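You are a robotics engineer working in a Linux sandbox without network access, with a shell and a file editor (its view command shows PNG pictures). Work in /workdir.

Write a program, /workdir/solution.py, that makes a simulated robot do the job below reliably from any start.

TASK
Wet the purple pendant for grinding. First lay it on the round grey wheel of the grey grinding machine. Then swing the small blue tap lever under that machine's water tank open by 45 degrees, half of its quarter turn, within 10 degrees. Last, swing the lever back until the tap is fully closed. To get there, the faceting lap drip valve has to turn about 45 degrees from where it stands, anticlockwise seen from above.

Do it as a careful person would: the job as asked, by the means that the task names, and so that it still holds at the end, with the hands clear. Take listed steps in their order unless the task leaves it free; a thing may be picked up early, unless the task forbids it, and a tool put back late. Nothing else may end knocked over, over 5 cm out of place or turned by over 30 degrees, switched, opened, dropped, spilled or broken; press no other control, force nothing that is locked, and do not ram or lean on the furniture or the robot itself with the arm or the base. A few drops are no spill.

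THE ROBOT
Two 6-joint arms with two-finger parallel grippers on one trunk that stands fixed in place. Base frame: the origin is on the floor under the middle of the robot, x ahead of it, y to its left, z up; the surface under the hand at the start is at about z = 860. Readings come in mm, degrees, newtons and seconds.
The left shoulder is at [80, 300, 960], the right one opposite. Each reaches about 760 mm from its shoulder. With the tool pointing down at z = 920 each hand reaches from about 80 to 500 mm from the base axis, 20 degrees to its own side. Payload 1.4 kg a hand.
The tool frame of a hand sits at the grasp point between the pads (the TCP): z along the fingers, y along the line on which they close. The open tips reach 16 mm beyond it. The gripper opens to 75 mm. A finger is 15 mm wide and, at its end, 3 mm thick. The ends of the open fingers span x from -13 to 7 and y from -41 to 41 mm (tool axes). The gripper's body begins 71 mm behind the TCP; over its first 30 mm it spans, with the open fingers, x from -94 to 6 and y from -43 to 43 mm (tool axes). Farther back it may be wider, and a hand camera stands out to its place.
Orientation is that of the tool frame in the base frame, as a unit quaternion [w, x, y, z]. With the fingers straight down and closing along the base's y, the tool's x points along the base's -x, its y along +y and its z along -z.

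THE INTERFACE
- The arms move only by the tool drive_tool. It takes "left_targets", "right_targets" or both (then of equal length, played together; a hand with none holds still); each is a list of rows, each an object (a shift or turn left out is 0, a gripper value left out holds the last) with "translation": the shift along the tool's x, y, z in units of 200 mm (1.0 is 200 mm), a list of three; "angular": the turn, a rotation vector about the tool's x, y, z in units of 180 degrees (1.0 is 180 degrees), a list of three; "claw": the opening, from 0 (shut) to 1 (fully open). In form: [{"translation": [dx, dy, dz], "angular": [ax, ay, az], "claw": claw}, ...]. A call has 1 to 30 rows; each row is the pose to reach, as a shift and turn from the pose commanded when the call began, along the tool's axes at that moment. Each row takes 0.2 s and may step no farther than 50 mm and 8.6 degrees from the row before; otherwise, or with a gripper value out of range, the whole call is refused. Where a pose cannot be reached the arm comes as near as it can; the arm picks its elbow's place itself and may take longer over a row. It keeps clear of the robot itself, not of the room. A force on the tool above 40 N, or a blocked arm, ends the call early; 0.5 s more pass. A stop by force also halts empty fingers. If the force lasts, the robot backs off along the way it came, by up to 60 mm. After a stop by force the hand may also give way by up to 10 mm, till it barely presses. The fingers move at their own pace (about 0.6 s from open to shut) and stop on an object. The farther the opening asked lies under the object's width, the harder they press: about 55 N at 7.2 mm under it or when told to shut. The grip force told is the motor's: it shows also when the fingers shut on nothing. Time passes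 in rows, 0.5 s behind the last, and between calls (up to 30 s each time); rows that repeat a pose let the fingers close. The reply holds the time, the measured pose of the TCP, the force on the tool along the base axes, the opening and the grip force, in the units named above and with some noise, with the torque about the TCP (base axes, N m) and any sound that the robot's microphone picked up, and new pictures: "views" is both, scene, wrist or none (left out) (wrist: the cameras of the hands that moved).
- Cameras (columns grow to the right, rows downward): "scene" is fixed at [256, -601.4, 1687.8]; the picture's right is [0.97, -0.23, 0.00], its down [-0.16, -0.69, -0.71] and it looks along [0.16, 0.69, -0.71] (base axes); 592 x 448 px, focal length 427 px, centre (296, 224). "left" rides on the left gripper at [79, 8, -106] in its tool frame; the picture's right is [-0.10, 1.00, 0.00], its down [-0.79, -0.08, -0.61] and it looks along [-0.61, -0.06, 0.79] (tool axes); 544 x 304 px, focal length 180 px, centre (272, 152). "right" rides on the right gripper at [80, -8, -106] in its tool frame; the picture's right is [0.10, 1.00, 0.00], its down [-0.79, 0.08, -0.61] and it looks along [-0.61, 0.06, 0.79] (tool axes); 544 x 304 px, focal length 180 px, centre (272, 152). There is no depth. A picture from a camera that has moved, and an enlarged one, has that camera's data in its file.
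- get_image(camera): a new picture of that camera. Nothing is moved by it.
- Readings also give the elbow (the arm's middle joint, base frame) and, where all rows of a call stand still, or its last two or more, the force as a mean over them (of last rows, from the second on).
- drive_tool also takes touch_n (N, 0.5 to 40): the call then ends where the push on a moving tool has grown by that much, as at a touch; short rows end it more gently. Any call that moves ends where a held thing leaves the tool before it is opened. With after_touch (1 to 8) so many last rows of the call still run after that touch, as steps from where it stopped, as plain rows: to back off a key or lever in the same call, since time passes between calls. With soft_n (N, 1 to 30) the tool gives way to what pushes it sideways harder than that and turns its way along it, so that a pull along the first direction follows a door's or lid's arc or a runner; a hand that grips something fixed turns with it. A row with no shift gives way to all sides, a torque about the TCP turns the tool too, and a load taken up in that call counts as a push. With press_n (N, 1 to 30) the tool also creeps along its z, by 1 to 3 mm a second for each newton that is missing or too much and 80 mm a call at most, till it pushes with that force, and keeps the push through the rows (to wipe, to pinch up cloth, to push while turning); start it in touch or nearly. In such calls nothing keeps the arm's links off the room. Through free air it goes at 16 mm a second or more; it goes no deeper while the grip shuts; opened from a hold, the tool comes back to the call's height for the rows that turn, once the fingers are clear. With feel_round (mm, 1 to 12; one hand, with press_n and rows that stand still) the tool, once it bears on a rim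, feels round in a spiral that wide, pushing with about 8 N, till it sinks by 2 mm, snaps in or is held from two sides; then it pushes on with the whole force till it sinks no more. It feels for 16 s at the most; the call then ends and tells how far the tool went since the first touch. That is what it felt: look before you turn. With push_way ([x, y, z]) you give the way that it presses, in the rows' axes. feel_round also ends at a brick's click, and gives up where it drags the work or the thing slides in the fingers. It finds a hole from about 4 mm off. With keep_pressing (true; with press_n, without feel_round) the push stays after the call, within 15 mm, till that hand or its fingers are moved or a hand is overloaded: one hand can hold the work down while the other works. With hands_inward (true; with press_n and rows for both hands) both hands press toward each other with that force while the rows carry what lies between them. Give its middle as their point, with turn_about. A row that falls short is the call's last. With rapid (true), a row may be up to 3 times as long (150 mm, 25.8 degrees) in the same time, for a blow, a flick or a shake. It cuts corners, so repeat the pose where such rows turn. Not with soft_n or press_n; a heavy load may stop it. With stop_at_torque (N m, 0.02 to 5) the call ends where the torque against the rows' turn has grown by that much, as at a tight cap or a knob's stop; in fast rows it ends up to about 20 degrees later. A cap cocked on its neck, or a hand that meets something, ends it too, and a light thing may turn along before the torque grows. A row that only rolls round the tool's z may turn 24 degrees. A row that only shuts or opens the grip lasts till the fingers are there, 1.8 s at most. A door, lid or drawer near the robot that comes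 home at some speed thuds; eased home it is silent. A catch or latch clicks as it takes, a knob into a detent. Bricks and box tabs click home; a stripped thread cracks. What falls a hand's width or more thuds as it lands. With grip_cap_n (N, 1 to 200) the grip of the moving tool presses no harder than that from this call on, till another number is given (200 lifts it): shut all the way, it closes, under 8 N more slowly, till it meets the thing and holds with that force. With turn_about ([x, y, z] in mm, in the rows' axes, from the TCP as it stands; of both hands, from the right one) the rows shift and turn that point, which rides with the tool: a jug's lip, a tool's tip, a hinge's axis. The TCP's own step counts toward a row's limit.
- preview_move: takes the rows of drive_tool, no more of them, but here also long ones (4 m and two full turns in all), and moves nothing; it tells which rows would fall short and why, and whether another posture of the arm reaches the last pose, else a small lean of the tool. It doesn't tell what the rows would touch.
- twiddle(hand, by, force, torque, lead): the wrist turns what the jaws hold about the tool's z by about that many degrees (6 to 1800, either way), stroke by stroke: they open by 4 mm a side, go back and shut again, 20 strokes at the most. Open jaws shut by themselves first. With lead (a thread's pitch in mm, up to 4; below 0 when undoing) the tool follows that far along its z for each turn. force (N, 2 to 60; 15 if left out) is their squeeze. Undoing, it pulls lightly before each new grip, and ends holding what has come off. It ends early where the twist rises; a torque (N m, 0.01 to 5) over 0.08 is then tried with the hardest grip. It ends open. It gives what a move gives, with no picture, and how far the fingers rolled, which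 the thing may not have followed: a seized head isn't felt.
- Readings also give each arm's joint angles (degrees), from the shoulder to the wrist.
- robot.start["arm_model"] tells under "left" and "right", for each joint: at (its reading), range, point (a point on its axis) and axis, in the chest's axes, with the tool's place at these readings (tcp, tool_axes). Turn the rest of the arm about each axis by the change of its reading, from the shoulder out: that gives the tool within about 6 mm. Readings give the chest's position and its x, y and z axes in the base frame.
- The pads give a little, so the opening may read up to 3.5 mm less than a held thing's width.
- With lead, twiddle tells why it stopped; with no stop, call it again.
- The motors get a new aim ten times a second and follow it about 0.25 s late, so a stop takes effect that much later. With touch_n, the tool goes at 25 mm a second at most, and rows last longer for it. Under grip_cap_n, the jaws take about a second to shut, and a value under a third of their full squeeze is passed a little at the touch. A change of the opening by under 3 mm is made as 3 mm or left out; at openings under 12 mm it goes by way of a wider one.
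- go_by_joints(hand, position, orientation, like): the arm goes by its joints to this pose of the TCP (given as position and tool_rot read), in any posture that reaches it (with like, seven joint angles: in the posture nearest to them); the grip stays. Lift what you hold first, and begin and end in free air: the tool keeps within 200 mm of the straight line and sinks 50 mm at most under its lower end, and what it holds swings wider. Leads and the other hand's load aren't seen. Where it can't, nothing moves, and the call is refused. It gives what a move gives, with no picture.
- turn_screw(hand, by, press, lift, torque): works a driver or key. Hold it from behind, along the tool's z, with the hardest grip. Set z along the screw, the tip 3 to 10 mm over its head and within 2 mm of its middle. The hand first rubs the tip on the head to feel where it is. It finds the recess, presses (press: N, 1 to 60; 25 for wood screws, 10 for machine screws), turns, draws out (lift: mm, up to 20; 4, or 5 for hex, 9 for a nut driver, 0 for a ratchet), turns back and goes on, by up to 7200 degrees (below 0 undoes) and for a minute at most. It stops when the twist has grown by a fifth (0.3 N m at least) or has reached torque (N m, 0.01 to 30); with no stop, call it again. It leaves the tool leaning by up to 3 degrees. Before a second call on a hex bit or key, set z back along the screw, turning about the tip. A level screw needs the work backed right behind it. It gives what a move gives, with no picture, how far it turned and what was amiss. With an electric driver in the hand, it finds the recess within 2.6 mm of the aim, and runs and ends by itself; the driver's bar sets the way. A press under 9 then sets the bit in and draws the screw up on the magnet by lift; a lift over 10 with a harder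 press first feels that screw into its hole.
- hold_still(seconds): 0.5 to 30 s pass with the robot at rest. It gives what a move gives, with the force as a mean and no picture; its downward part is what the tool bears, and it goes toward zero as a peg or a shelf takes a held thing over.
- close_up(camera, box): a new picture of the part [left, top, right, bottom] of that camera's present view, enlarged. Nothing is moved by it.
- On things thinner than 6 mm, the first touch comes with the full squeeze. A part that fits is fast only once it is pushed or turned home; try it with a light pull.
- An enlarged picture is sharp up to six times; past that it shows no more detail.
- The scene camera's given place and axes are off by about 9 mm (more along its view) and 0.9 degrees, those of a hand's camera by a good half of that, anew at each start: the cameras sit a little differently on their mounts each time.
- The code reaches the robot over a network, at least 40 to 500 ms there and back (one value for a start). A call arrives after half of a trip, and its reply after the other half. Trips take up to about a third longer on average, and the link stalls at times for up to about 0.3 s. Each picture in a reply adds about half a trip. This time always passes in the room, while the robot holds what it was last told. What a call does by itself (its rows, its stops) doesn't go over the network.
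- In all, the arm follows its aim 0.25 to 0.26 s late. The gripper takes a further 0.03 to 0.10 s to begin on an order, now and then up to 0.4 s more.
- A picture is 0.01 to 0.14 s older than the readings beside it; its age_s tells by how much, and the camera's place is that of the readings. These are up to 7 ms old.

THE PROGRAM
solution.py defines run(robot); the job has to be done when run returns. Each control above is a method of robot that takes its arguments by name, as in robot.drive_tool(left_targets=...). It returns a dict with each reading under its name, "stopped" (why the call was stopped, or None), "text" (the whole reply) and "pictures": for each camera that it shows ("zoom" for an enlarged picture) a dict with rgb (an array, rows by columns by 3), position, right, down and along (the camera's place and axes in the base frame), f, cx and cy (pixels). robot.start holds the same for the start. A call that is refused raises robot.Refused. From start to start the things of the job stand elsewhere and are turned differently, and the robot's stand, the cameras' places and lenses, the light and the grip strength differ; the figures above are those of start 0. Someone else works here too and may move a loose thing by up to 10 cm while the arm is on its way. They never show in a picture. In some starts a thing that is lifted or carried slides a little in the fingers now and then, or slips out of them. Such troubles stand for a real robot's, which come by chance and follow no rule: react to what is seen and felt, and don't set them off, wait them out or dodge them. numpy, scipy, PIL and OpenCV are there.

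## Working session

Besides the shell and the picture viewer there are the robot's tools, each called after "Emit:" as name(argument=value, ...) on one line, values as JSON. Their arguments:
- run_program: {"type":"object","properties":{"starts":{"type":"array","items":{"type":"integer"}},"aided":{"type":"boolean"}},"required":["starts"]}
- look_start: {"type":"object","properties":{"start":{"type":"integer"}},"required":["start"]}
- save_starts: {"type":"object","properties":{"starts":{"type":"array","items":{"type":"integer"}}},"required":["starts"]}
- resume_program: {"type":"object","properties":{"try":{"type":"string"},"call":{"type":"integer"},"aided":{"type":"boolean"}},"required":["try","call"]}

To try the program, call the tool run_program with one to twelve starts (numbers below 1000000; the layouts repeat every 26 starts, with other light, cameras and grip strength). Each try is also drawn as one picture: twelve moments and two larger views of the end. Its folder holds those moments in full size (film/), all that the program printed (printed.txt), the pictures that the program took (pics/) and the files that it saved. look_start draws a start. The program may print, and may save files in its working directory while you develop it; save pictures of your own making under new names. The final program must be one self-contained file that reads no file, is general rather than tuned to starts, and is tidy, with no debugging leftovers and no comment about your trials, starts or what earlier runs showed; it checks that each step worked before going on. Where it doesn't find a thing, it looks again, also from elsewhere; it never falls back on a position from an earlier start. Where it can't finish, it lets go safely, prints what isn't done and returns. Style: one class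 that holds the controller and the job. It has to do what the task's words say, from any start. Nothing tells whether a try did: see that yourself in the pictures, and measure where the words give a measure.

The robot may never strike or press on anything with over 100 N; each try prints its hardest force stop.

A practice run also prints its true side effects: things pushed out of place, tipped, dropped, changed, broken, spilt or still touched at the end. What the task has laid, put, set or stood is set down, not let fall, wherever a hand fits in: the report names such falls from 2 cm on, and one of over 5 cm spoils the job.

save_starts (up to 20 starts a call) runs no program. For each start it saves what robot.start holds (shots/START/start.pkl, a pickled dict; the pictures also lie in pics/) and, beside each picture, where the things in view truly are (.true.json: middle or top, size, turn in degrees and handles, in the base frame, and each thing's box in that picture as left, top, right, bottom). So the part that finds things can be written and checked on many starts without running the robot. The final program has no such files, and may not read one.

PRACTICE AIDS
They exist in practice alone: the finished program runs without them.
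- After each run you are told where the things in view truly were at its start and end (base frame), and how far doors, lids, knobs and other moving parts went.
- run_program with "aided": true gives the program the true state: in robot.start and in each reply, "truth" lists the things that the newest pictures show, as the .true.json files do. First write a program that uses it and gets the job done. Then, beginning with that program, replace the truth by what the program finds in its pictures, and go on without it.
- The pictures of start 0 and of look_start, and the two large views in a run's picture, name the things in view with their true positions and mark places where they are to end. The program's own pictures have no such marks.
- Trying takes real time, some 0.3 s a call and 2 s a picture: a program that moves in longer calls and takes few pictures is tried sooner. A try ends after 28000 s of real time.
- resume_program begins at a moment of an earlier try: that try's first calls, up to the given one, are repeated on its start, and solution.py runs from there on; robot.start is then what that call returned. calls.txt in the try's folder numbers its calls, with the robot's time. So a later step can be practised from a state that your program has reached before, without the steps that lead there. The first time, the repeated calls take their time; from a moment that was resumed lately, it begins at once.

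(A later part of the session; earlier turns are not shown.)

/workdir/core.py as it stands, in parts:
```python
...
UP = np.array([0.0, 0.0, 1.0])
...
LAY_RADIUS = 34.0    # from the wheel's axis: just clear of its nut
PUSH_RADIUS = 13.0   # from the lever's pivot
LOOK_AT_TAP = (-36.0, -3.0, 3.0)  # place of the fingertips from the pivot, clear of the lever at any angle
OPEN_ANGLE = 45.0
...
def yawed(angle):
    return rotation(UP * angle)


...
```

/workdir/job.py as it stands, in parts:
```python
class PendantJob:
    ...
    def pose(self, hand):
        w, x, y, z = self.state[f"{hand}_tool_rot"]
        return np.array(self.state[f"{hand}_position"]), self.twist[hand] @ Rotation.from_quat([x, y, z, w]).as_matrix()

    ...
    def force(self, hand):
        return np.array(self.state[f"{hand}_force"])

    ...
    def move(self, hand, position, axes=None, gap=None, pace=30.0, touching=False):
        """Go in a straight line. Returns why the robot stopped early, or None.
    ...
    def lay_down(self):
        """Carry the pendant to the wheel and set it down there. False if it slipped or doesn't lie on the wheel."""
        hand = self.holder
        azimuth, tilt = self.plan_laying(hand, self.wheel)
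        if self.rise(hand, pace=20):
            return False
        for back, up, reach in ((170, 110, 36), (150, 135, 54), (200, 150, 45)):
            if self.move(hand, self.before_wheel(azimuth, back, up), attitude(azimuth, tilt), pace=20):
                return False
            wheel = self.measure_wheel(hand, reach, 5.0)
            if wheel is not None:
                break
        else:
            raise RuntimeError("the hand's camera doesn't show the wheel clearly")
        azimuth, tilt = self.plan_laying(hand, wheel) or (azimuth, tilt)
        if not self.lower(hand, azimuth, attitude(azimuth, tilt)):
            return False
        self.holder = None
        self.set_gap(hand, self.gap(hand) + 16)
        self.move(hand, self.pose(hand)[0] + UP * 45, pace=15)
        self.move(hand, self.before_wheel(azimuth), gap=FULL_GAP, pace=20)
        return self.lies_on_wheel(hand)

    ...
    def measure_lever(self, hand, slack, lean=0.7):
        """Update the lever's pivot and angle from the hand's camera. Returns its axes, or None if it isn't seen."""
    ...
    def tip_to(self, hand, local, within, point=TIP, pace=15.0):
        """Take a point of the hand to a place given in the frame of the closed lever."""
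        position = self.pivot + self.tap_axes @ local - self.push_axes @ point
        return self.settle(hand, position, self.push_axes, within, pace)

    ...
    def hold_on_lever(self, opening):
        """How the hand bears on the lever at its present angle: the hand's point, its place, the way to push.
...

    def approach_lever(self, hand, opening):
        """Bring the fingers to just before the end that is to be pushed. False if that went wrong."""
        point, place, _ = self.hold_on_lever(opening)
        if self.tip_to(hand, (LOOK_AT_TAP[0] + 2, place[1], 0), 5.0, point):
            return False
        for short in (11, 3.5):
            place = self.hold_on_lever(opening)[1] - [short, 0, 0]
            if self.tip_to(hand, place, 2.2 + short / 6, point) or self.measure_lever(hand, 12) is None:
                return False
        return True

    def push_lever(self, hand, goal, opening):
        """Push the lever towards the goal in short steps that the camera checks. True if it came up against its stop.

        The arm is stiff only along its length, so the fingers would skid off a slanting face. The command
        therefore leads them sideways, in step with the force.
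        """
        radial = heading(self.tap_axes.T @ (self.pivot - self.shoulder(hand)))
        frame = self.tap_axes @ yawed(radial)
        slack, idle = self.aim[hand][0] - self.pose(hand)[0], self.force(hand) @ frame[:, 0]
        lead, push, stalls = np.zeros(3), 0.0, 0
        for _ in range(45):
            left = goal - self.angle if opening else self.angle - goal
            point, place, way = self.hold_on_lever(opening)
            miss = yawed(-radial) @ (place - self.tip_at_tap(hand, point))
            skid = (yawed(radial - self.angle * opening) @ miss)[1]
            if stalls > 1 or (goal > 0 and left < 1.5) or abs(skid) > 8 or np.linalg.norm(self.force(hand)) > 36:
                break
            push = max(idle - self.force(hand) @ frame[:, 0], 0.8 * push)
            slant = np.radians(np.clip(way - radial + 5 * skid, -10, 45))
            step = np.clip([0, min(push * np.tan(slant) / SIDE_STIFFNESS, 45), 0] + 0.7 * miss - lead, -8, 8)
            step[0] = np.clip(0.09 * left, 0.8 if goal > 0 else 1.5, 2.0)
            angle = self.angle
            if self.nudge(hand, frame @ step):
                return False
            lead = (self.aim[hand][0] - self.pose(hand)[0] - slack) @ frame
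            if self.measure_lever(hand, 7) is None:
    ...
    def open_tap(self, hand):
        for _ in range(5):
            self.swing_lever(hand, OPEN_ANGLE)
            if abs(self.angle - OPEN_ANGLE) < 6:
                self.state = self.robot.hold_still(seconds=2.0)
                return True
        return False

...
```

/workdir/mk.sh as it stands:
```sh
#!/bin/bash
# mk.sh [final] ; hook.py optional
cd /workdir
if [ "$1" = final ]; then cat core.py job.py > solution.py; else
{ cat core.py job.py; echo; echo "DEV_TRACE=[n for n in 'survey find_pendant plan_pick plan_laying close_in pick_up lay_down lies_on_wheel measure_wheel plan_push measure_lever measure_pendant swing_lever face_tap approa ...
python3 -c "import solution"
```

```bash
cd /workdir && python3 - <<'EOF'
c=open('core.py').read(); j=open('job.py').read()
def sub(s,a,b,new):
    i=s.index(a); k=s.index(b,i) if b else len(s)
    return s[:i]+new+s[k:]
c=c.replace("PUSH_RADIUS = 13.0 ","PUSH_RADIUS = 13.5 ")
j=sub(j,"    def approach_lever(","    def push_lever(",'''    def approach_lever(self, hand, opening):
        """Bring the fingers to just before the end that is to be pushed. False if that went wrong.

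        The last stretch is a single move forward, so that the joints' friction is taken up the way the push goes.
        """
        point, place, _ = self.hold_on_lever(opening)
        if self.tip_to(hand, (LOOK_AT_TAP[0], place[1], 0), 5.0, point):
            return False
        for short, within in ((14, 4.0), (3.5, np.inf)):
            if self.tip_to(hand, place - [short, 0, 0], within, point) or self.measure_lever(hand, 12) is None:
                return False
        return True

''')
j=j.replace("""            if stalls > 1 or (goal > 0 and left < 1.5) or abs(skid) > 8 or np.linalg.norm(self.force(hand)) > 36:
                break
""","""            astray = max(abs(skid), abs(miss[2])) > 8
            if stalls > 1 or (goal > 0 and left < 4.5) or astray or np.linalg.norm(self.force(hand)) > 36:
                break
""")
j=j.replace("if abs(self.angle - OPEN_ANGLE) < 6:","if -6 < self.angle - OPEN_ANGLE < 8:")
j=j.replace("self.move(hand, self.pose(hand)[0] + UP * 45, pace=15)","self.move(hand, self.pose(hand)[0] + yawed(azimuth) @ [-12, 0, 40], pace=15)")
open('core.py','w').write(c); open('job.py','w').write(j)
EOF
./mk.sh
cat > sum.py <<'EOF'
# compact summary of dev runs
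import sys,re,glob,numpy as np
for run in sys.argv[1:]:
    t=open(run+'/dev.txt').read()
    picks=re.findall(r'# plan_pick \((\w)\w+, ([-\d.]+), ([\d.]+)',t)
    ci=''.join(x[0] for x in re.findall(r'# close_in (\w+)',t)); pu=''.join(x[0] for x in re.findall(r'# pick_up (\w+)',t)); ld=''.join(x[0] for x in re.findall(r'# lay_down (\w+)',t))
    ff=re.findall(r'fit_fingers.*, ([\d.]+)\)',t); fw=re.findall(r'fit_wheel.*, ([\d.]+)\)',t)
    op=t.split('# approach_lever')[1].split('# swing_lever')[0] if '# approach_lever' in t else ''
    seq=[float(x) for x in re.findall(r'true ([-\d.]+)',op)]; est=re.findall(r'angle ([-\d.]+)',op)
    F=[np.linalg.norm(eval(x)) for x in re.findall(r'F (\[.*?\])',t)]
    print(run.split('/')[-1],[(a,int(float(b)),int(float(c))) for a,b,c in picks],'ci',ci,'pu',pu,'ld',ld,'ff',','.join(ff),'fw',','.join(fw),'swings',t.count('# swing_lever'),'unseen',t.count('NOT SEEN'),'stops',t.count('stopped in'),'Fmax %.0f'%max(F))
    print('      open',[x for x in seq if x>1.5],'est',est[-1:] ,'tip',re.findall(r'tip \[(.*?)\]',op)[-2:-1])
EOF
python3 sum.py runs/014_*
```

```text
014_start1 [('l', 5, 45)] ci T pu T ld T ff 0.86 fw 1.00,1.00,0.88,1.00 swings 2 unseen 0 stops 0 Fmax 18
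      open [2.7, 8.9, 18.6, 35.8, 42.4, 42.5] est ['43.9'] tip ['  6.  -15.1  -1.1']
014_start19 [('l', -47, 45), ('l', -9, 45)] ci FT pu FT ld T ff 0.81 fw 1.00,1.00,0.86,1.00 swings 2 unseen 0 stops 0 Fmax 20
      open [2.9, 14.7, 19.7, 41.4, 49.2, 50.0] est ['48.9'] tip [' 10.4 -17.2   0.5']
014_start22 [('l', -14, 45)] ci T pu T ld T ff 0.89 fw 1.00,1.00,0.90,1.00 swings 2 unseen 0 stops 0 Fmax 22
      open [2.4, 8.0, 15.8, 26.6, 37.1, 49.1, 49.1] est ['48.6'] tip ['  7.4 -14.9  -1. ']
014_start38 [('l', -1, 45), ('l', -2, 45)] ci FT pu FT ld T ff 0.70,0.77,0.83 fw 1.00,1.00,0.90,1.00 swings 3 unseen 0 stops 0 Fmax 17
      open [4.2, 12.6, 33.0, 43.0, 48.0, 49.9] est ['49.6'] tip ['  9.7 -17.   -0.4']
014_start44 [('l', -18, 45)] ci T pu T ld T ff 0.73,0.66,0.81 fw 1.00,1.00,0.79,1.00 swings 2 unseen 0 stops 0 Fmax 26
      open [4.8, 12.4, 21.7, 33.3, 45.3, 45.7] est ['45.3'] tip ['  6.3 -14.7   1.1']
014_start8 [('l', -34, 45)] ci T pu T ld T ff 0.85 fw 0.98,1.00,0.88,1.00 swings 2 unseen 0 stops 0 Fmax 24
      open [3.5, 12.4, 22.4, 49.6, 49.8] est ['49.2'] tip ['  9.7 -16.7   0.7']
```

Emit:
run_program(starts=[100,101,102,103,104,106,107,108,109,111,113,115], aided=true)

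```text
start 100: the program ran to its end; ended at 137 s after 139 calls; force stops 0; side effects: none; picture: runs/015_start100/film.png
truly, at the start (base frame, mm): dull pendant middle [428.0, -18.0, 867.0], turned 98.0 degrees; faceting lap wheel middle [660.0, 110.0, 947.0], turned to 0.0 degrees (shut 0.0, open 360.0); faceting lap drip valve middle [725.0, 185.0, 1045.0], turned to 0.0 degrees (shut 0.0, open 90.0); dull pendant middle [410.0, 323.0, 867.0], turned 90.0 degrees; dop stick middle [410.0, -115.0, 918.0], turned 90.0 degrees; bead drill power switch middle [488.0, -470.0, 926.0], turned to -28.0 degrees (shut -28.0, open 28.0); dull pendant middle [505.0, 323.0, 867.0], turned 90.0 degrees; dull pendant middle [505.0, 383.0, 867.0], turned 90.0 degrees; dop stick middle [505.0, -115.0, 918.0], turned 90.0 degrees; machine bench second drawer middle [457.0, 50.0, 755.0], slid to 0.0 (shut 0.0, open 320.0); coolant bottle middle [644.0, 355.0, 921.0], turned -90.0 degrees; drill bits tin middle [742.0, -355.0, 887.0], turned -78.0 degrees; bead drill chuck middle [620.0, -550.0, 998.0], turned to 0.0 degrees (shut 0.0, open 360.0); coolant cap middle [644.0, 355.0, 978.0], turned -90.0 degrees; bead drill ram middle [620.0, -550.0, 1055.0], slid to -0.0 (shut 0.0, open 35.0); fine grit tin middle [742.0, 335.0, 887.0], turned -112.0 degrees
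truly, at the end (base frame, mm): dull pendant middle [629.0, 121.0, 961.0], turned 94.0 degrees; faceting lap wheel middle [660.0, 110.0, 947.0], turned to 0.1 degrees (shut 0.0, open 360.0); faceting lap drip valve middle [725.0, 185.0, 1045.0], turned to 0.0 degrees (shut 0.0, open 90.0); faceting lap power switch middle [478.0, 220.0, 946.0], turned to -28.0 degrees (shut -28.0, open 28.0); dull pendant middle [410.0, 323.0, 867.0], turned 90.0 degrees; bead drill power switch middle [488.0, -470.0, 926.0], turned to -28.0 degrees (shut -28.0, open 28.0); dull pendant middle [505.0, 323.0, 867.0], turned 90.0 degrees; dull pendant middle [505.0, 383.0, 867.0], turned 90.0 degrees; coolant cap middle [644.0, 355.0, 978.0], turned -90.0 degrees; coolant bottle middle [644.0, 355.0, 921.0], turned -90.0 degrees; bead drill ram middle [620.0, -550.0, 1055.0], slid to -0.0 (shut 0.0, open 35.0); bead drill chuck middle [620.0, -550.0, 998.0], turned to 0.0 degrees (shut 0.0, open 360.0); shell disc middle [410.0, -745.0, 863.0], turned 90.0 degrees; bead drill lever middle [584.0, -623.0, 1193.0], turned to -0.0 degrees (shut 0.0, open 60.0); machine bench second drawer middle [457.0, 50.0, 755.0], slid to 0.0 (shut 0.0, open 320.0); shell disc middle [505.0, -745.0, 863.0], turned 90.0 degrees
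truly, parts that move: faceting lap wheel turns from 0 (shut) to 360 (open) degrees: 0 at the start, 0 to 0.1 on the way, 0.1 at the end; faceting lap drip valve turns from 0 (shut) to 90 (open) degrees: 0 at the start, 0 to 43.2 on the way, 0 at the end; bead drill power switch turns from -28 (shut) to 28 (open) degrees: -28 at the start, -28 to -28 on the way, -28 at the end; machine bench second drawer slides from 0 (shut) to 320 (open) mm: 0 at the start, 0 to 0 on the way, 0 at the end; bead drill chuck turns from 0 (shut) to 360 (open) degrees: 0 at the start, 0 to 0 on the way, 0 at the end; bead drill ram slides from 0 (shut) to 35 (open) mm: -0 at the start, -0 to -0 on the way, -0 at the end; faceting lap power switch turns from -28 (shut) to 28 (open) degrees: -28 at the start, -28 to -28 on the way, -28 at the end; bead drill lever turns from 0 (shut) to 60 (open) degrees: -0 at the start, -0 to -0 on the way, -0 at the end

start 101: the program ran to its end; ended at 150 s after 136 calls; force stops 0; side effects: none; picture: runs/015_start101/film.png
truly, at the start (base frame, mm): dull pendant middle [376.0, -58.0, 867.0], turned 91.0 degrees; faceting lap wheel middle [660.0, 110.0, 947.0], turned to 0.0 degrees (shut 0.0, open 360.0); faceting lap drip valve middle [725.0, 185.0, 1045.0], turned to 0.0 degrees (shut 0.0, open 90.0); dull pendant middle [410.0, 420.0, 867.0], turned 90.0 degrees; dop stick middle [410.0, -115.0, 918.0], turned 90.0 degrees; bead drill power switch middle [488.0, -470.0, 926.0], turned to -28.0 degrees (shut -28.0, open 28.0); faceting lap power switch middle [478.0, 220.0, 946.0], turned to -28.0 degrees (shut -28.0, open 28.0); dop stick middle [505.0, -115.0, 918.0], turned 90.0 degrees; dull pendant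 middle [505.0, 420.0, 867.0], turned 90.0 degrees; dull pendant middle [505.0, 480.0, 867.0], turned 90.0 degrees; machine bench second drawer middle [457.0, 50.0, 755.0], slid to 0.0 (shut 0.0, open 320.0); drill bits tin middle [742.0, -355.0, 887.0], turned -78.0 degrees; coolant bottle middle [644.0, 355.0, 921.0], turned -90.0 degrees; coolant cap middle [644.0, 355.0, 978.0], turned -90.0 degrees; fine grit tin middle [742.0, 335.0, 887.0], turned -112.0 degrees; drill oil bottle middle [840.0, -355.0, 921.0], turned -97.0 degrees
truly, at the end (base frame, mm): dull pendant middle [629.0, 124.0, 961.0], turned 94.0 degrees; faceting lap wheel middle [660.0, 110.0, 947.0], turned to -0.0 degrees (shut 0.0, open 360.0); faceting lap drip valve middle [725.0, 185.0, 1045.0], turned to 0.0 degrees (shut 0.0, open 90.0); faceting lap power switch middle [478.0, 220.0, 946.0], turned to -28.0 degrees (shut -28.0, open 28.0); bead drill power switch middle [488.0, -470.0, 926.0], turned to -28.0 degrees (shut -28.0, open 28.0); dull pendant middle [410.0, 420.0, 867.0], turned 90.0 degrees; dull pendant middle [505.0, 420.0, 867.0], turned 90.0 degrees; dull pendant middle [505.0, 480.0, 867.0], turned 90.0 degrees; coolant cap middle [644.0, 355.0, 978.0], turned -90.0 degrees; coolant bottle middle [644.0, 355.0, 921.0], turned -90.0 degrees; bead drill ram middle [620.0, -550.0, 1055.0], slid to -0.0 (shut 0.0, open 35.0); bead drill chuck middle [620.0, -550.0, 998.0], turned to 0.0 degrees (shut 0.0, open 360.0); shell disc middle [410.0, -745.0, 863.0], turned 90.0 degrees; bead drill lever middle [584.0, -623.0, 1193.0], turned to -0.0 degrees (shut 0.0, open 60.0); dop stick middle [410.0, -115.0, 918.0], turned 90.0 degrees; shell disc middle [505.0, -745.0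, 863.0], turned 90.0 degrees
truly, parts that move: faceting lap wheel turns from 0 (shut) to 360 (open) degrees: 0 at the start, 0 to 0 on the way, -0 at the end; faceting lap drip valve turns from 0 (shut) to 90 (open) degrees: 0 at the start, 0 to 46.3 on the way, 0 at the end; bead drill power switch turns from -28 (shut) to 28 (open) degrees: -28 at the start, -28 to -28 on the way, -28 at the end; faceting lap power switch turns from -28 (shut) to 28 (open) degrees: -28 at the start, -28 to -28 on the way, -28 at the end; machine bench second drawer slides from 0 (shut) to 320 (open) mm: 0 at the start, 0 to 0 on the way, 0 at the end; bead drill ram slides from 0 (shut) to 35 (open) mm: -0 at the start, -0 to -0 on the way, -0 at the end; bead drill lever turns from 0 (shut) to 60 (open) degrees: -0 at the start, -0 to -0 on the way, -0 at the end; bead drill chuck turns from 0 (shut) to 360 (open) degrees: 0 at the start, 0 to 0 on the way, 0 at the end

start 102: the program ran to its end; ended at 119 s after 128 calls; force stops 0; side effects: none; picture: runs/015_start102/film.png
truly, at the start (base frame, mm): dull pendant middle [393.0, 106.0, 867.0], turned 172.0 degrees; faceting lap wheel middle [660.0, 110.0, 947.0], turned to 0.0 degrees (shut 0.0, open 360.0); faceting lap drip valve middle [725.0, 185.0, 1045.0], turned to 0.0 degrees (shut 0.0, open 90.0); dop stick middle [410.0, -115.0, 918.0], turned 90.0 degrees; bead drill power switch middle [488.0, -470.0, 926.0], turned to -28.0 degrees (shut -28.0, open 28.0); faceting lap power switch middle [478.0, 220.0, 946.0], turned to -28.0 degrees (shut -28.0, open 28.0); dop stick middle [505.0, -115.0, 918.0], turned 90.0 degrees; dull pendant middle [410.0, 527.0, 867.0], turned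 90.0 degrees; dull pendant middle [505.0, 527.0, 867.0], turned 90.0 degrees; machine bench second drawer middle [457.0, 50.0, 755.0], slid to 0.0 (shut 0.0, open 320.0); coolant bottle middle [644.0, 355.0, 921.0], turned -90.0 degrees; drill bits tin middle [742.0, -355.0, 887.0], turned -78.0 degrees; dull pendant middle [505.0, 587.0, 867.0], turned 90.0 degrees; coolant cap middle [644.0, 355.0, 978.0], turned -90.0 degrees; fine grit tin middle [742.0, 335.0, 887.0], turned -112.0 degrees; drill oil bottle middle [840.0, -355.0, 921.0], turned -97.0 degrees
truly, at the end (base frame, mm): dull pendant middle [629.0, 120.0, 961.0], turned -174.0 degrees; faceting lap wheel middle [660.0, 110.0, 947.0], turned to 0.0 degrees (shut 0.0, open 360.0); faceting lap drip valve middle [725.0, 185.0, 1045.0], turned to 0.0 degrees (shut 0.0, open 90.0); faceting lap power switch middle [478.0, 220.0, 946.0], turned to -28.0 degrees (shut -28.0, open 28.0); bead drill power switch middle [488.0, -470.0, 926.0], turned to -28.0 degrees (shut -28.0, open 28.0); coolant cap middle [644.0, 355.0, 978.0], turned -90.0 degrees; coolant bottle middle [644.0, 355.0, 921.0], turned -90.0 degrees; dull pendant middle [505.0, 527.0, 867.0], turned 90.0 degrees; bead drill ram middle [620.0, -550.0, 1055.0], slid to -0.0 (shut 0.0, open 35.0); bead drill chuck middle [620.0, -550.0, 998.0], turned to 0.0 degrees (shut 0.0, open 360.0); shell disc middle [410.0, -745.0, 863.0], turned 90.0 degrees; bead drill lever middle [584.0, -623.0, 1193.0], turned to -0.0 degrees (shut 0.0, open 60.0); dull pendant middle [505.0, 587.0, 867.0], turned 90.0 degrees; dop stick middle [410.0, -115.0, 918.0], turned 90.0 degrees; shell disc middle [505.0, -745.0, 863.0], turned 90.0 degrees; machine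 bench second drawer middle [457.0, 50.0, 755.0], slid to 0.0 (shut 0.0, open 320.0)
truly, parts that move: faceting lap wheel turns from 0 (shut) to 360 (open) degrees: 0 at the start, 0 to 0 on the way, 0 at the end; faceting lap drip valve turns from 0 (shut) to 90 (open) degrees: 0 at the start, 0 to 43.4 on the way, 0 at the end; bead drill power switch turns from -28 (shut) to 28 (open) degrees: -28 at the start, -28 to -28 on the way, -28 at the end; faceting lap power switch turns from -28 (shut) to 28 (open) degrees: -28 at the start, -28 to -28 on the way, -28 at the end; machine bench second drawer slides from 0 (shut) to 320 (open) mm: 0 at the start, 0 to 0 on the way, 0 at the end; bead drill ram slides from 0 (shut) to 35 (open) mm: -0 at the start, -0 to -0 on the way, -0 at the end; bead drill lever turns from 0 (shut) to 60 (open) degrees: -0 at the start, -0 to -0 on the way, -0 at the end; bead drill chuck turns from 0 (shut) to 360 (open) degrees: 0 at the start, 0 to 0 on the way, 0 at the end

start 103: the program ran to its end; ended at 219 s after 209 calls; force stops 0; side effects: none; picture: runs/015_start103/film.png
truly, at the start (base frame, mm): dull pendant middle [482.0, 257.0, 867.0], turned -70.0 degrees; faceting lap wheel middle [672.0, 474.0, 947.0], turned to 0.0 degrees (shut 0.0, open 360.0); faceting lap drip valve middle [665.0, 573.0, 1045.0], turned to 0.0 degrees (shut 0.0, open 90.0); faceting lap power switch middle [466.0, 423.0, 946.0], turned to -28.0 degrees (shut -28.0, open 28.0); dull pendant middle [335.0, 457.0, 867.0], turned 135.0 degrees; machine bench second drawer middle [571.0, 288.0, 755.0], slid to 0.0 (shut 0.0, open 320.0); dull pendant middle [402.0, 524.0, 867.0], turned 135.0 degrees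; dull pendant middle [360.0, 566.0, 867.0], turned 135.0 degrees; dop stick middle [654.0, 138.0, 918.0], turned 135.0 degrees; dop stick middle [721.0, 205.0, 918.0], turned 135.0 degrees; coolant bottle middle [487.0, 636.0, 921.0], turned -45.0 degrees; coolant cap middle [487.0, 636.0, 978.0], turned -45.0 degrees; fine grit tin middle [571.0, 691.0, 887.0], turned -67.0 degrees
truly, at the end (base frame, mm): dull pendant middle [640.0, 464.0, 961.0], turned -50.0 degrees; faceting lap wheel middle [672.0, 474.0, 947.0], turned to -0.5 degrees (shut 0.0, open 360.0); faceting lap drip valve middle [665.0, 573.0, 1045.0], turned to 0.0 degrees (shut 0.0, open 90.0); faceting lap power switch middle [466.0, 423.0, 946.0], turned to -28.0 degrees (shut -28.0, open 28.0); dull pendant middle [335.0, 457.0, 867.0], turned 135.0 degrees; dull pendant middle [402.0, 524.0, 867.0], turned 135.0 degrees; dull pendant middle [360.0, 566.0, 867.0], turned 135.0 degrees; coolant cap middle [487.0, 636.0, 978.0], turned -45.0 degrees; dop stick middle [654.0, 138.0, 918.0], turned 135.0 degrees; coolant bottle middle [487.0, 636.0, 921.0], turned -45.0 degrees; dop stick middle [721.0, 205.0, 918.0], turned 135.0 degrees
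truly, parts that move: faceting lap wheel turns from 0 (shut) to 360 (open) degrees: 0 at the start, -0.5 to 0 on the way, -0.5 at the end; faceting lap drip valve turns from 0 (shut) to 90 (open) degrees: 0 at the start, 0 to 53.8 on the way, 0 at the end; faceting lap power switch turns from -28 (shut) to 28 (open) degrees: -28 at the start, -28 to -28 on the way, -28 at the end; machine bench second drawer slides from 0 (shut) to 320 (open) mm: 0 at the start, 0 to 0 on the way, 0 at the end

start 104: the program ran to its end; ended at 131 s after 128 calls; force stops 0; side effects: none; picture: runs/015_start104/film.png
truly, at the start (base frame, mm): dull pendant middle [381.0, 86.0, 867.0], turned -106.0 degrees; faceting lap wheel middle [660.0, 110.0, 947.0], turned to 0.0 degrees (shut 0.0, open 360.0); faceting lap drip valve middle [725.0, 185.0, 1045.0], turned to 0.0 degrees (shut 0.0, open 90.0); dop stick middle [410.0, -115.0, 918.0], turned 90.0 degrees; bead drill power switch middle [488.0, -470.0, 926.0], turned to -28.0 degrees (shut -28.0, open 28.0); faceting lap power switch middle [478.0, 220.0, 946.0], turned to -28.0 degrees (shut -28.0, open 28.0); dop stick middle [505.0, -115.0, 918.0], turned 90.0 degrees; dull pendant middle [481.0, 490.0, 867.0], turned 90.0 degrees; machine bench second drawer middle [457.0, 50.0, 755.0], slid to 0.0 (shut 0.0, open 320.0); dull pendant middle [576.0, 490.0, 867.0], turned 90.0 degrees; drill bits tin middle [742.0, -355.0, 887.0], turned -78.0 degrees; bead drill chuck middle [620.0, -550.0, 998.0], turned to 0.0 degrees (shut 0.0, open 360.0); dull pendant middle [576.0, 550.0, 867.0], turned 90.0 degrees; bead drill ram middle [620.0, -550.0, 1055.0], slid to -0.0 (shut 0.0, open 35.0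); shell disc middle [410.0, -745.0, 863.0], turned 90.0 degrees; drill oil bottle middle [840.0, -355.0, 921.0], turned -97.0 degrees
truly, at the end (base frame, mm): dull pendant middle [630.0, 124.0, 961.0], turned -85.0 degrees; faceting lap wheel middle [660.0, 110.0, 947.0], turned to 0.0 degrees (shut 0.0, open 360.0); faceting lap drip valve middle [725.0, 185.0, 1045.0], turned to 0.0 degrees (shut 0.0, open 90.0); faceting lap power switch middle [478.0, 220.0, 946.0], turned to -28.0 degrees (shut -28.0, open 28.0); bead drill power switch middle [488.0, -470.0, 926.0], turned to -28.0 degrees (shut -28.0, open 28.0); coolant cap middle [644.0, 355.0, 978.0], turned -90.0 degrees; coolant bottle middle [644.0, 355.0, 921.0], turned -90.0 degrees; bead drill ram middle [620.0, -550.0, 1055.0], slid to -0.0 (shut 0.0, open 35.0); bead drill chuck middle [620.0, -550.0, 998.0], turned to 0.0 degrees (shut 0.0, open 360.0); shell disc middle [410.0, -745.0, 863.0], turned 90.0 degrees; bead drill lever middle [584.0, -623.0, 1193.0], turned to -0.0 degrees (shut 0.0, open 60.0); dop stick middle [410.0, -115.0, 918.0], turned 90.0 degrees; shell disc middle [505.0, -745.0, 863.0], turned 90.0 degrees; shell disc middle [410.0, -805.0, 863.0], turned 90.0 degrees; fine grit tin middle [742.0, 335.0, 887.0], turned -112.0 degrees; dop stick middle [505.0, -115.0, 918.0], turned 90.0 degrees
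truly, parts that move: faceting lap wheel turns from 0 (shut) to 360 (open) degrees: 0 at the start, 0 to 0 on the way, 0 at the end; faceting lap drip valve turns from 0 (shut) to 90 (open) degrees: 0 at the start, 0 to 47 on the way, 0 at the end; bead drill power switch turns from -28 (shut) to 28 (open) degrees: -28 at the start, -28 to -28 on the way, -28 at the end; faceting lap power switch turns from -28 (shut) to 28 (open) degrees: -28 at the start, -28 to -28 on the way, -28 at the end; machine bench second drawer slides from 0 (shut) to 320 (open) mm: 0 at the start, 0 to 0 on the way, 0 at the end; bead drill chuck turns from 0 (shut) to 360 (open) degrees: 0 at the start, 0 to 0 on the way, 0 at the end; bead drill ram slides from 0 (shut) to 35 (open) mm: -0 at the start, -0 to -0 on the way, -0 at the end; bead drill lever turns from 0 (shut) to 60 (open) degrees: -0 at the start, -0 to -0 on the way, -0 at the end

start 106: the program ran to its end; ended at 120 s after 129 calls; force stops 0; side effects: none; picture: runs/015_start106/film.png
truly, at the start (base frame, mm): dull pendant middle [362.0, -18.0, 867.0], turned -41.0 degrees; faceting lap wheel middle [660.0, 10.0, 947.0], turned to 0.0 degrees (shut 0.0, open 360.0); faceting lap drip valve middle [725.0, 85.0, 1045.0], turned to 0.0 degrees (shut 0.0, open 90.0); dull pendant middle [410.0, 313.0, 867.0], turned 90.0 degrees; dop stick middle [410.0, -215.0, 918.0], turned 90.0 degrees; dull pendant middle [505.0, 313.0, 867.0], turned 90.0 degrees; dull pendant middle [505.0, 373.0, 867.0], turned 90.0 degrees; dop stick middle [505.0, -215.0, 918.0], turned 90.0 degrees; faceting lap power switch middle [478.0, 120.0, 946.0], turned to -28.0 degrees (shut -28.0, open 28.0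); bead drill power switch middle [488.0, -570.0, 926.0], turned to -28.0 degrees (shut -28.0, open 28.0); machine bench second drawer middle [457.0, -50.0, 755.0], slid to 0.0 (shut 0.0, open 320.0); fine grit tin middle [742.0, 235.0, 887.0], turned -112.0 degrees; drill bits tin middle [742.0, -455.0, 887.0], turned -78.0 degrees; faceting lap cord middle [800.0, -168.0, 883.0]; bead drill ram middle [620.0, -650.0, 1055.0], slid to -0.0 (shut 0.0, open 35.0); coarse grit tin middle [840.0, 235.0, 887.0], turned -112.0 degrees
truly, at the end (base frame, mm): dull pendant middle [628.0, 20.0, 961.0], turned 7.0 degrees; faceting lap wheel middle [660.0, 10.0, 947.0], turned to -0.0 degrees (shut 0.0, open 360.0); faceting lap drip valve middle [725.0, 85.0, 1045.0], turned to 0.0 degrees (shut 0.0, open 90.0); dull pendant middle [410.0, 313.0, 867.0], turned 90.0 degrees; dull pendant middle [505.0, 313.0, 867.0], turned 90.0 degrees; bead drill power switch middle [488.0, -570.0, 926.0], turned to -28.0 degrees (shut -28.0, open 28.0); dull pendant middle [505.0, 373.0, 867.0], turned 90.0 degrees; dop stick middle [410.0, -215.0, 918.0], turned 90.0 degrees; coolant cap middle [644.0, 255.0, 978.0], turned -90.0 degrees; coolant bottle middle [644.0, 255.0, 921.0], turned -90.0 degrees; dop stick middle [505.0, -215.0, 918.0], turned 90.0 degrees; bead drill chuck middle [620.0, -650.0, 998.0], turned to 0.0 degrees (shut 0.0, open 360.0); bead drill ram middle [620.0, -650.0, 1055.0], slid to -0.0 (shut 0.0, open 35.0); bead drill lever middle [584.0, -723.0, 1193.0], turned to -0.0 degrees (shut 0.0, open 60.0); fine grit tin middle [742.0, 235.0, 887.0], turned -112.0 degrees; shell disc middle [410.0, -845.0, 863.0], turned 90.0 degrees
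truly, parts that move: faceting lap wheel turns from 0 (shut) to 360 (open) degrees: 0 at the start, 0 to 0 on the way, -0 at the end; faceting lap drip valve turns from 0 (shut) to 90 (open) degrees: 0 at the start, 0 to 45.3 on the way, 0 at the end; faceting lap power switch turns from -28 (shut) to 28 (open) degrees: -28 at the start, -28 to -28 on the way, -28 at the end; bead drill power switch turns from -28 (shut) to 28 (open) degrees: -28 at the start, -28 to -28 on the way, -28 at the end; machine bench second drawer slides from 0 (shut) to 320 (open) mm: 0 at the start, 0 to 0 on the way, 0 at the end; bead drill ram slides from 0 (shut) to 35 (open) mm: -0 at the start, -0 to -0 on the way, -0 at the end; bead drill lever turns from 0 (shut) to 60 (open) degrees: -0 at the start, -0 to -0 on the way, -0 at the end; bead drill chuck turns from 0 (shut) to 360 (open) degrees: 0 at the start, 0 to 0 on the way, 0 at the end

start 107: the program ran to its end; ended at 207 s after 165 calls; force stops 0; side effects: none; picture: runs/015_start107/film.png
truly, at the start (base frame, mm): dull pendant middle [416.0, -24.0, 867.0], turned -67.0 degrees; faceting lap wheel middle [660.0, 10.0, 947.0], turned to 0.0 degrees (shut 0.0, open 360.0); faceting lap drip valve middle [725.0, 85.0, 1045.0], turned to 0.0 degrees (shut 0.0, open 90.0); dop stick middle [410.0, -215.0, 918.0], turned 90.0 degrees; dull pendant middle [410.0, 356.0, 867.0], turned 90.0 degrees; dop stick middle [505.0, -215.0, 918.0], turned 90.0 degrees; dull pendant middle [505.0, 356.0, 867.0], turned 90.0 degrees; dull pendant middle [505.0, 416.0, 867.0], turned 90.0 degrees; faceting lap power switch middle [478.0, 120.0, 946.0], turned to -28.0 degrees (shut -28.0, open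 28.0); machine bench second drawer middle [457.0, -50.0, 755.0], slid to 0.0 (shut 0.0, open 320.0); coolant bottle middle [644.0, 255.0, 921.0], turned -90.0 degrees; coolant cap middle [644.0, 255.0, 978.0], turned -90.0 degrees; drill bits tin middle [742.0, -455.0, 887.0], turned -78.0 degrees; bead tumbler start button middle [486.0, 650.0, 928.0], slid to -0.0 (shut 0.0, open 6.0); fine grit tin middle [742.0, 235.0, 887.0], turned -112.0 degrees; bead tumbler timer dial middle [486.0, 710.0, 932.0], turned to 0.0 degrees (shut 0.0, open 180.0)
truly, at the end (base frame, mm): dull pendant middle [632.0, 25.0, 961.0], turned -97.0 degrees; faceting lap wheel middle [660.0, 10.0, 947.0], turned to 0.1 degrees (shut 0.0, open 360.0); faceting lap drip valve middle [725.0, 85.0, 1045.0], turned to 0.0 degrees (shut 0.0, open 90.0); dull pendant middle [410.0, 356.0, 867.0], turned 90.0 degrees; dull pendant middle [505.0, 356.0, 867.0], turned 90.0 degrees; faceting lap power switch middle [478.0, 120.0, 946.0], turned to -28.0 degrees (shut -28.0, open 28.0); bead drill power switch middle [488.0, -570.0, 926.0], turned to -28.0 degrees (shut -28.0, open 28.0); dull pendant middle [505.0, 416.0, 867.0], turned 90.0 degrees; coolant cap middle [644.0, 255.0, 978.0], turned -90.0 degrees; dop stick middle [410.0, -215.0, 918.0], turned 90.0 degrees; coolant bottle middle [644.0, 255.0, 921.0], turned -90.0 degrees; dop stick middle [505.0, -215.0, 918.0], turned 90.0 degrees; bead drill ram middle [620.0, -650.0, 1055.0], slid to -0.0 (shut 0.0, open 35.0); bead drill chuck middle [620.0, -650.0, 998.0], turned to 0.0 degrees (shut 0.0, open 360.0); bead tumbler start button middle [486.0, 650.0, 928.0], slid to -0.0 (shut 0.0, open 6.0); bead drill lever middle [584.0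, -723.0, 1193.0], turned to -0.0 degrees (shut 0.0, open 60.0)
truly, parts that move: faceting lap wheel turns from 0 (shut) to 360 (open) degrees: 0 at the start, -0.1 to 2.3 on the way, 0.1 at the end; faceting lap drip valve turns from 0 (shut) to 90 (open) degrees: 0 at the start, 0 to 46 on the way, 0 at the end; faceting lap power switch turns from -28 (shut) to 28 (open) degrees: -28 at the start, -28 to -28 on the way, -28 at the end; machine bench second drawer slides from 0 (shut) to 320 (open) mm: 0 at the start, 0 to 0 on the way, 0 at the end; bead tumbler start button slides from 0 (shut) to 6 (open) mm: -0 at the start, -0 to -0 on the way, -0 at the end; bead tumbler timer dial turns from 0 (shut) to 180 (open) degrees: 0 at the start, 0 to 0 on the way, 0 at the end; bead drill power switch turns from -28 (shut) to 28 (open) degrees: -28 at the start, -28 to -28 on the way, -28 at the end; bead drill ram slides from 0 (shut) to 35 (open) mm: -0 at the start, -0 to -0 on the way, -0 at the end

start 108: the program ran to its end; ended at 143 s after 134 calls; force stops 0; side effects: none; picture: runs/015_start108/film.png
truly, at the start (base frame, mm): dull pendant middle [415.0, 227.0, 867.0], turned -106.0 degrees; faceting lap wheel middle [660.0, 210.0, 947.0], turned to 0.0 degrees (shut 0.0, open 360.0); faceting lap drip valve middle [725.0, 285.0, 1045.0], turned to 0.0 degrees (shut 0.0, open 90.0); faceting lap power switch middle [478.0, 320.0, 946.0], turned to -28.0 degrees (shut -28.0, open 28.0); machine bench second drawer middle [457.0, 150.0, 755.0], slid to 0.0 (shut 0.0, open 320.0); dop stick middle [410.0, -15.0, 918.0], turned 90.0 degrees; dull pendant middle [476.0, 590.0, 867.0], turned 90.0 degrees; dop stick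 middle [505.0, -15.0, 918.0], turned 90.0 degrees; coolant bottle middle [644.0, 455.0, 921.0], turned -90.0 degrees; coolant cap middle [644.0, 455.0, 978.0], turned -90.0 degrees; dull pendant middle [571.0, 590.0, 867.0], turned 90.0 degrees; shell disc middle [505.0, -645.0, 863.0], turned 90.0 degrees; dull pendant middle [571.0, 650.0, 867.0], turned 90.0 degrees
truly, at the end (base frame, mm): dull pendant middle [628.0, 215.0, 961.0], turned -122.0 degrees; faceting lap wheel middle [660.0, 210.0, 947.0], turned to -0.0 degrees (shut 0.0, open 360.0); faceting lap drip valve middle [725.0, 285.0, 1045.0], turned to 0.0 degrees (shut 0.0, open 90.0); faceting lap power switch middle [478.0, 320.0, 946.0], turned to -28.0 degrees (shut -28.0, open 28.0); bead drill power switch middle [488.0, -370.0, 926.0], turned to -28.0 degrees (shut -28.0, open 28.0); shell disc middle [410.0, -645.0, 863.0], turned 90.0 degrees; shell disc middle [410.0, -705.0, 863.0], turned 90.0 degrees; bead drill ram middle [620.0, -450.0, 1055.0], slid to -0.0 (shut 0.0, open 35.0); bead drill chuck middle [620.0, -450.0, 998.0], turned to 0.0 degrees (shut 0.0, open 360.0); shell disc middle [505.0, -645.0, 863.0], turned 90.0 degrees; coolant cap middle [644.0, 455.0, 978.0], turned -90.0 degrees; machine bench second drawer middle [457.0, 150.0, 755.0], slid to 0.0 (shut 0.0, open 320.0); dop stick middle [410.0, -15.0, 918.0], turned 90.0 degrees; coolant bottle middle [644.0, 455.0, 921.0], turned -90.0 degrees; dull pendant middle [476.0, 590.0, 867.0], turned 90.0 degrees; dop stick middle [505.0, -15.0, 918.0], turned 90.0 degrees
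truly, parts that move: faceting lap wheel turns from 0 (shut) to 360 (open) degrees: 0 at the start, 0 to 0 on the way, -0 at the end; faceting lap drip valve turns from 0 (shut) to 90 (open) degrees: 0 at the start, 0 to 41.3 on the way, 0 at the end; faceting lap power switch turns from -28 (shut) to 28 (open) degrees: -28 at the start, -28 to -28 on the way, -28 at the end; machine bench second drawer slides from 0 (shut) to 320 (open) mm: 0 at the start, 0 to 0 on the way, 0 at the end; bead drill power switch turns from -28 (shut) to 28 (open) degrees: -28 at the start, -28 to -28 on the way, -28 at the end; bead drill ram slides from 0 (shut) to 35 (open) mm: -0 at the start, -0 to -0 on the way, -0 at the end; bead drill chuck turns from 0 (shut) to 360 (open) degrees: 0 at the start, 0 to 0 on the way, 0 at the end

start 109: the program ran to its end; ended at 173 s after 176 calls; force stops 0; side effects: none; picture: runs/015_start109/film.png
truly, at the start (base frame, mm): dull pendant middle [332.0, -158.0, 867.0], turned 128.0 degrees; faceting lap wheel middle [660.0, 10.0, 947.0], turned to 0.0 degrees (shut 0.0, open 360.0); faceting lap drip valve middle [725.0, 85.0, 1045.0], turned to 0.0 degrees (shut 0.0, open 90.0); dop stick middle [410.0, -215.0, 918.0], turned 90.0 degrees; dull pendant middle [410.0, 271.0, 867.0], turned 90.0 degrees; dop stick middle [505.0, -215.0, 918.0], turned 90.0 degrees; dull pendant middle [505.0, 331.0, 867.0], turned 90.0 degrees; dull pendant middle [505.0, 271.0, 867.0], turned 90.0 degrees; bead drill power switch middle [488.0, -570.0, 926.0], turned to -28.0 degrees (shut -28.0, open 28.0); machine bench second drawer middle [457.0, -50.0, 755.0], slid to 0.0 (shut 0.0, open 320.0); coolant bottle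 middle [644.0, 255.0, 921.0], turned -90.0 degrees; coolant cap middle [644.0, 255.0, 978.0], turned -90.0 degrees; drill bits tin middle [742.0, -455.0, 887.0], turned -78.0 degrees; faceting lap cord middle [800.0, -168.0, 883.0]; fine grit tin middle [742.0, 235.0, 887.0], turned -112.0 degrees; bead drill ram middle [620.0, -650.0, 1055.0], slid to -0.0 (shut 0.0, open 35.0)
truly, at the end (base frame, mm): dull pendant middle [628.0, -1.0, 961.0], turned -177.0 degrees; faceting lap wheel middle [660.0, 10.0, 947.0], turned to 1.3 degrees (shut 0.0, open 360.0); faceting lap drip valve middle [725.0, 85.0, 1045.0], turned to 0.0 degrees (shut 0.0, open 90.0); dull pendant middle [410.0, 271.0, 867.0], turned 90.0 degrees; dull pendant middle [505.0, 271.0, 867.0], turned 90.0 degrees; dull pendant middle [505.0, 331.0, 867.0], turned 90.0 degrees; bead drill power switch middle [488.0, -570.0, 926.0], turned to -28.0 degrees (shut -28.0, open 28.0); dop stick middle [410.0, -215.0, 918.0], turned 90.0 degrees; coolant cap middle [644.0, 255.0, 978.0], turned -90.0 degrees; coolant bottle middle [644.0, 255.0, 921.0], turned -90.0 degrees; dop stick middle [505.0, -215.0, 918.0], turned 90.0 degrees; bead drill ram middle [620.0, -650.0, 1055.0], slid to -0.0 (shut 0.0, open 35.0); bead drill chuck middle [620.0, -650.0, 998.0], turned to 0.0 degrees (shut 0.0, open 360.0); bead drill lever middle [584.0, -723.0, 1193.0], turned to -0.0 degrees (shut 0.0, open 60.0); fine grit tin middle [742.0, 235.0, 887.0], turned -112.0 degrees; shell disc middle [410.0, -845.0, 863.0], turned 90.0 degrees
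truly, parts that move: faceting lap wheel turns from 0 (shut) to 360 (open) degrees: 0 at the start, -1.7 to 6.6 on the way, 1.3 at the end; faceting lap drip valve turns from 0 (shut) to 90 (open) degrees: 0 at the start, 0 to 41.3 on the way, 0 at the end; bead drill power switch turns from -28 (shut) to 28 (open) degrees: -28 at the start, -28 to -28 on the way, -28 at the end; machine bench second drawer slides from 0 (shut) to 320 (open) mm: 0 at the start, 0 to 0 on the way, 0 at the end; bead drill ram slides from 0 (shut) to 35 (open) mm: -0 at the start, -0 to -0 on the way, -0 at the end; bead drill lever turns from 0 (shut) to 60 (open) degrees: -0 at the start, -0 to -0 on the way, -0 at the end; bead drill chuck turns from 0 (shut) to 360 (open) degrees: 0 at the start, 0 to 0 on the way, 0 at the end; faceting lap power switch turns from -28 (shut) to 28 (open) degrees: -28 at the start, -28 to -28 on the way, -28 at the end

start 111: the program ran to its end; ended at 130 s after 129 calls; force stops 0; side effects: none; picture: runs/015_start111/film.png
truly, at the start (base frame, mm): dull pendant middle [349.0, 153.0, 867.0], turned 43.0 degrees; faceting lap wheel middle [660.0, 110.0, 947.0], turned to 0.0 degrees (shut 0.0, open 360.0); faceting lap drip valve middle [725.0, 185.0, 1045.0], turned to 0.0 degrees (shut 0.0, open 90.0); dop stick middle [410.0, -115.0, 918.0], turned 90.0 degrees; faceting lap power switch middle [478.0, 220.0, 946.0], turned to -28.0 degrees (shut -28.0, open 28.0); bead drill power switch middle [488.0, -470.0, 926.0], turned to -28.0 degrees (shut -28.0, open 28.0); dop stick middle [505.0, -115.0, 918.0], turned 90.0 degrees; dull pendant middle [505.0, 384.0, 867.0], turned 90.0 degrees; dull pendant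 middle [505.0, 444.0, 867.0], turned 90.0 degrees; machine bench second drawer middle [457.0, 50.0, 755.0], slid to 0.0 (shut 0.0, open 320.0); coolant bottle middle [644.0, 355.0, 921.0], turned -90.0 degrees; drill bits tin middle [742.0, -355.0, 887.0], turned -78.0 degrees; coolant cap middle [644.0, 355.0, 978.0], turned -90.0 degrees; bead drill chuck middle [620.0, -550.0, 998.0], turned to 0.0 degrees (shut 0.0, open 360.0); fine grit tin middle [742.0, 335.0, 887.0], turned -112.0 degrees; drill oil bottle middle [840.0, -355.0, 921.0], turned -97.0 degrees
truly, at the end (base frame, mm): dull pendant middle [630.0, 122.0, 961.0], turned 51.0 degrees; faceting lap wheel middle [660.0, 110.0, 947.0], turned to -0.7 degrees (shut 0.0, open 360.0); faceting lap drip valve middle [725.0, 185.0, 1045.0], turned to 0.0 degrees (shut 0.0, open 90.0); faceting lap power switch middle [478.0, 220.0, 946.0], turned to -28.0 degrees (shut -28.0, open 28.0); dull pendant middle [410.0, 384.0, 867.0], turned 90.0 degrees; dull pendant middle [505.0, 384.0, 867.0], turned 90.0 degrees; bead drill power switch middle [488.0, -470.0, 926.0], turned to -28.0 degrees (shut -28.0, open 28.0); dull pendant middle [505.0, 444.0, 867.0], turned 90.0 degrees; coolant cap middle [644.0, 355.0, 978.0], turned -90.0 degrees; coolant bottle middle [644.0, 355.0, 921.0], turned -90.0 degrees; bead drill ram middle [620.0, -550.0, 1055.0], slid to -0.0 (shut 0.0, open 35.0); bead drill chuck middle [620.0, -550.0, 998.0], turned to 0.0 degrees (shut 0.0, open 360.0); shell disc middle [410.0, -745.0, 863.0], turned 90.0 degrees; bead drill lever middle [584.0, -623.0, 1193.0], turned to -0.0 degrees (shut 0.0, open 60.0); machine bench second drawer middle [457.0, 50.0, 755.0], slid to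 0.0 (shut 0.0, open 320.0); shell disc middle [505.0, -745.0, 863.0], turned 90.0 degrees
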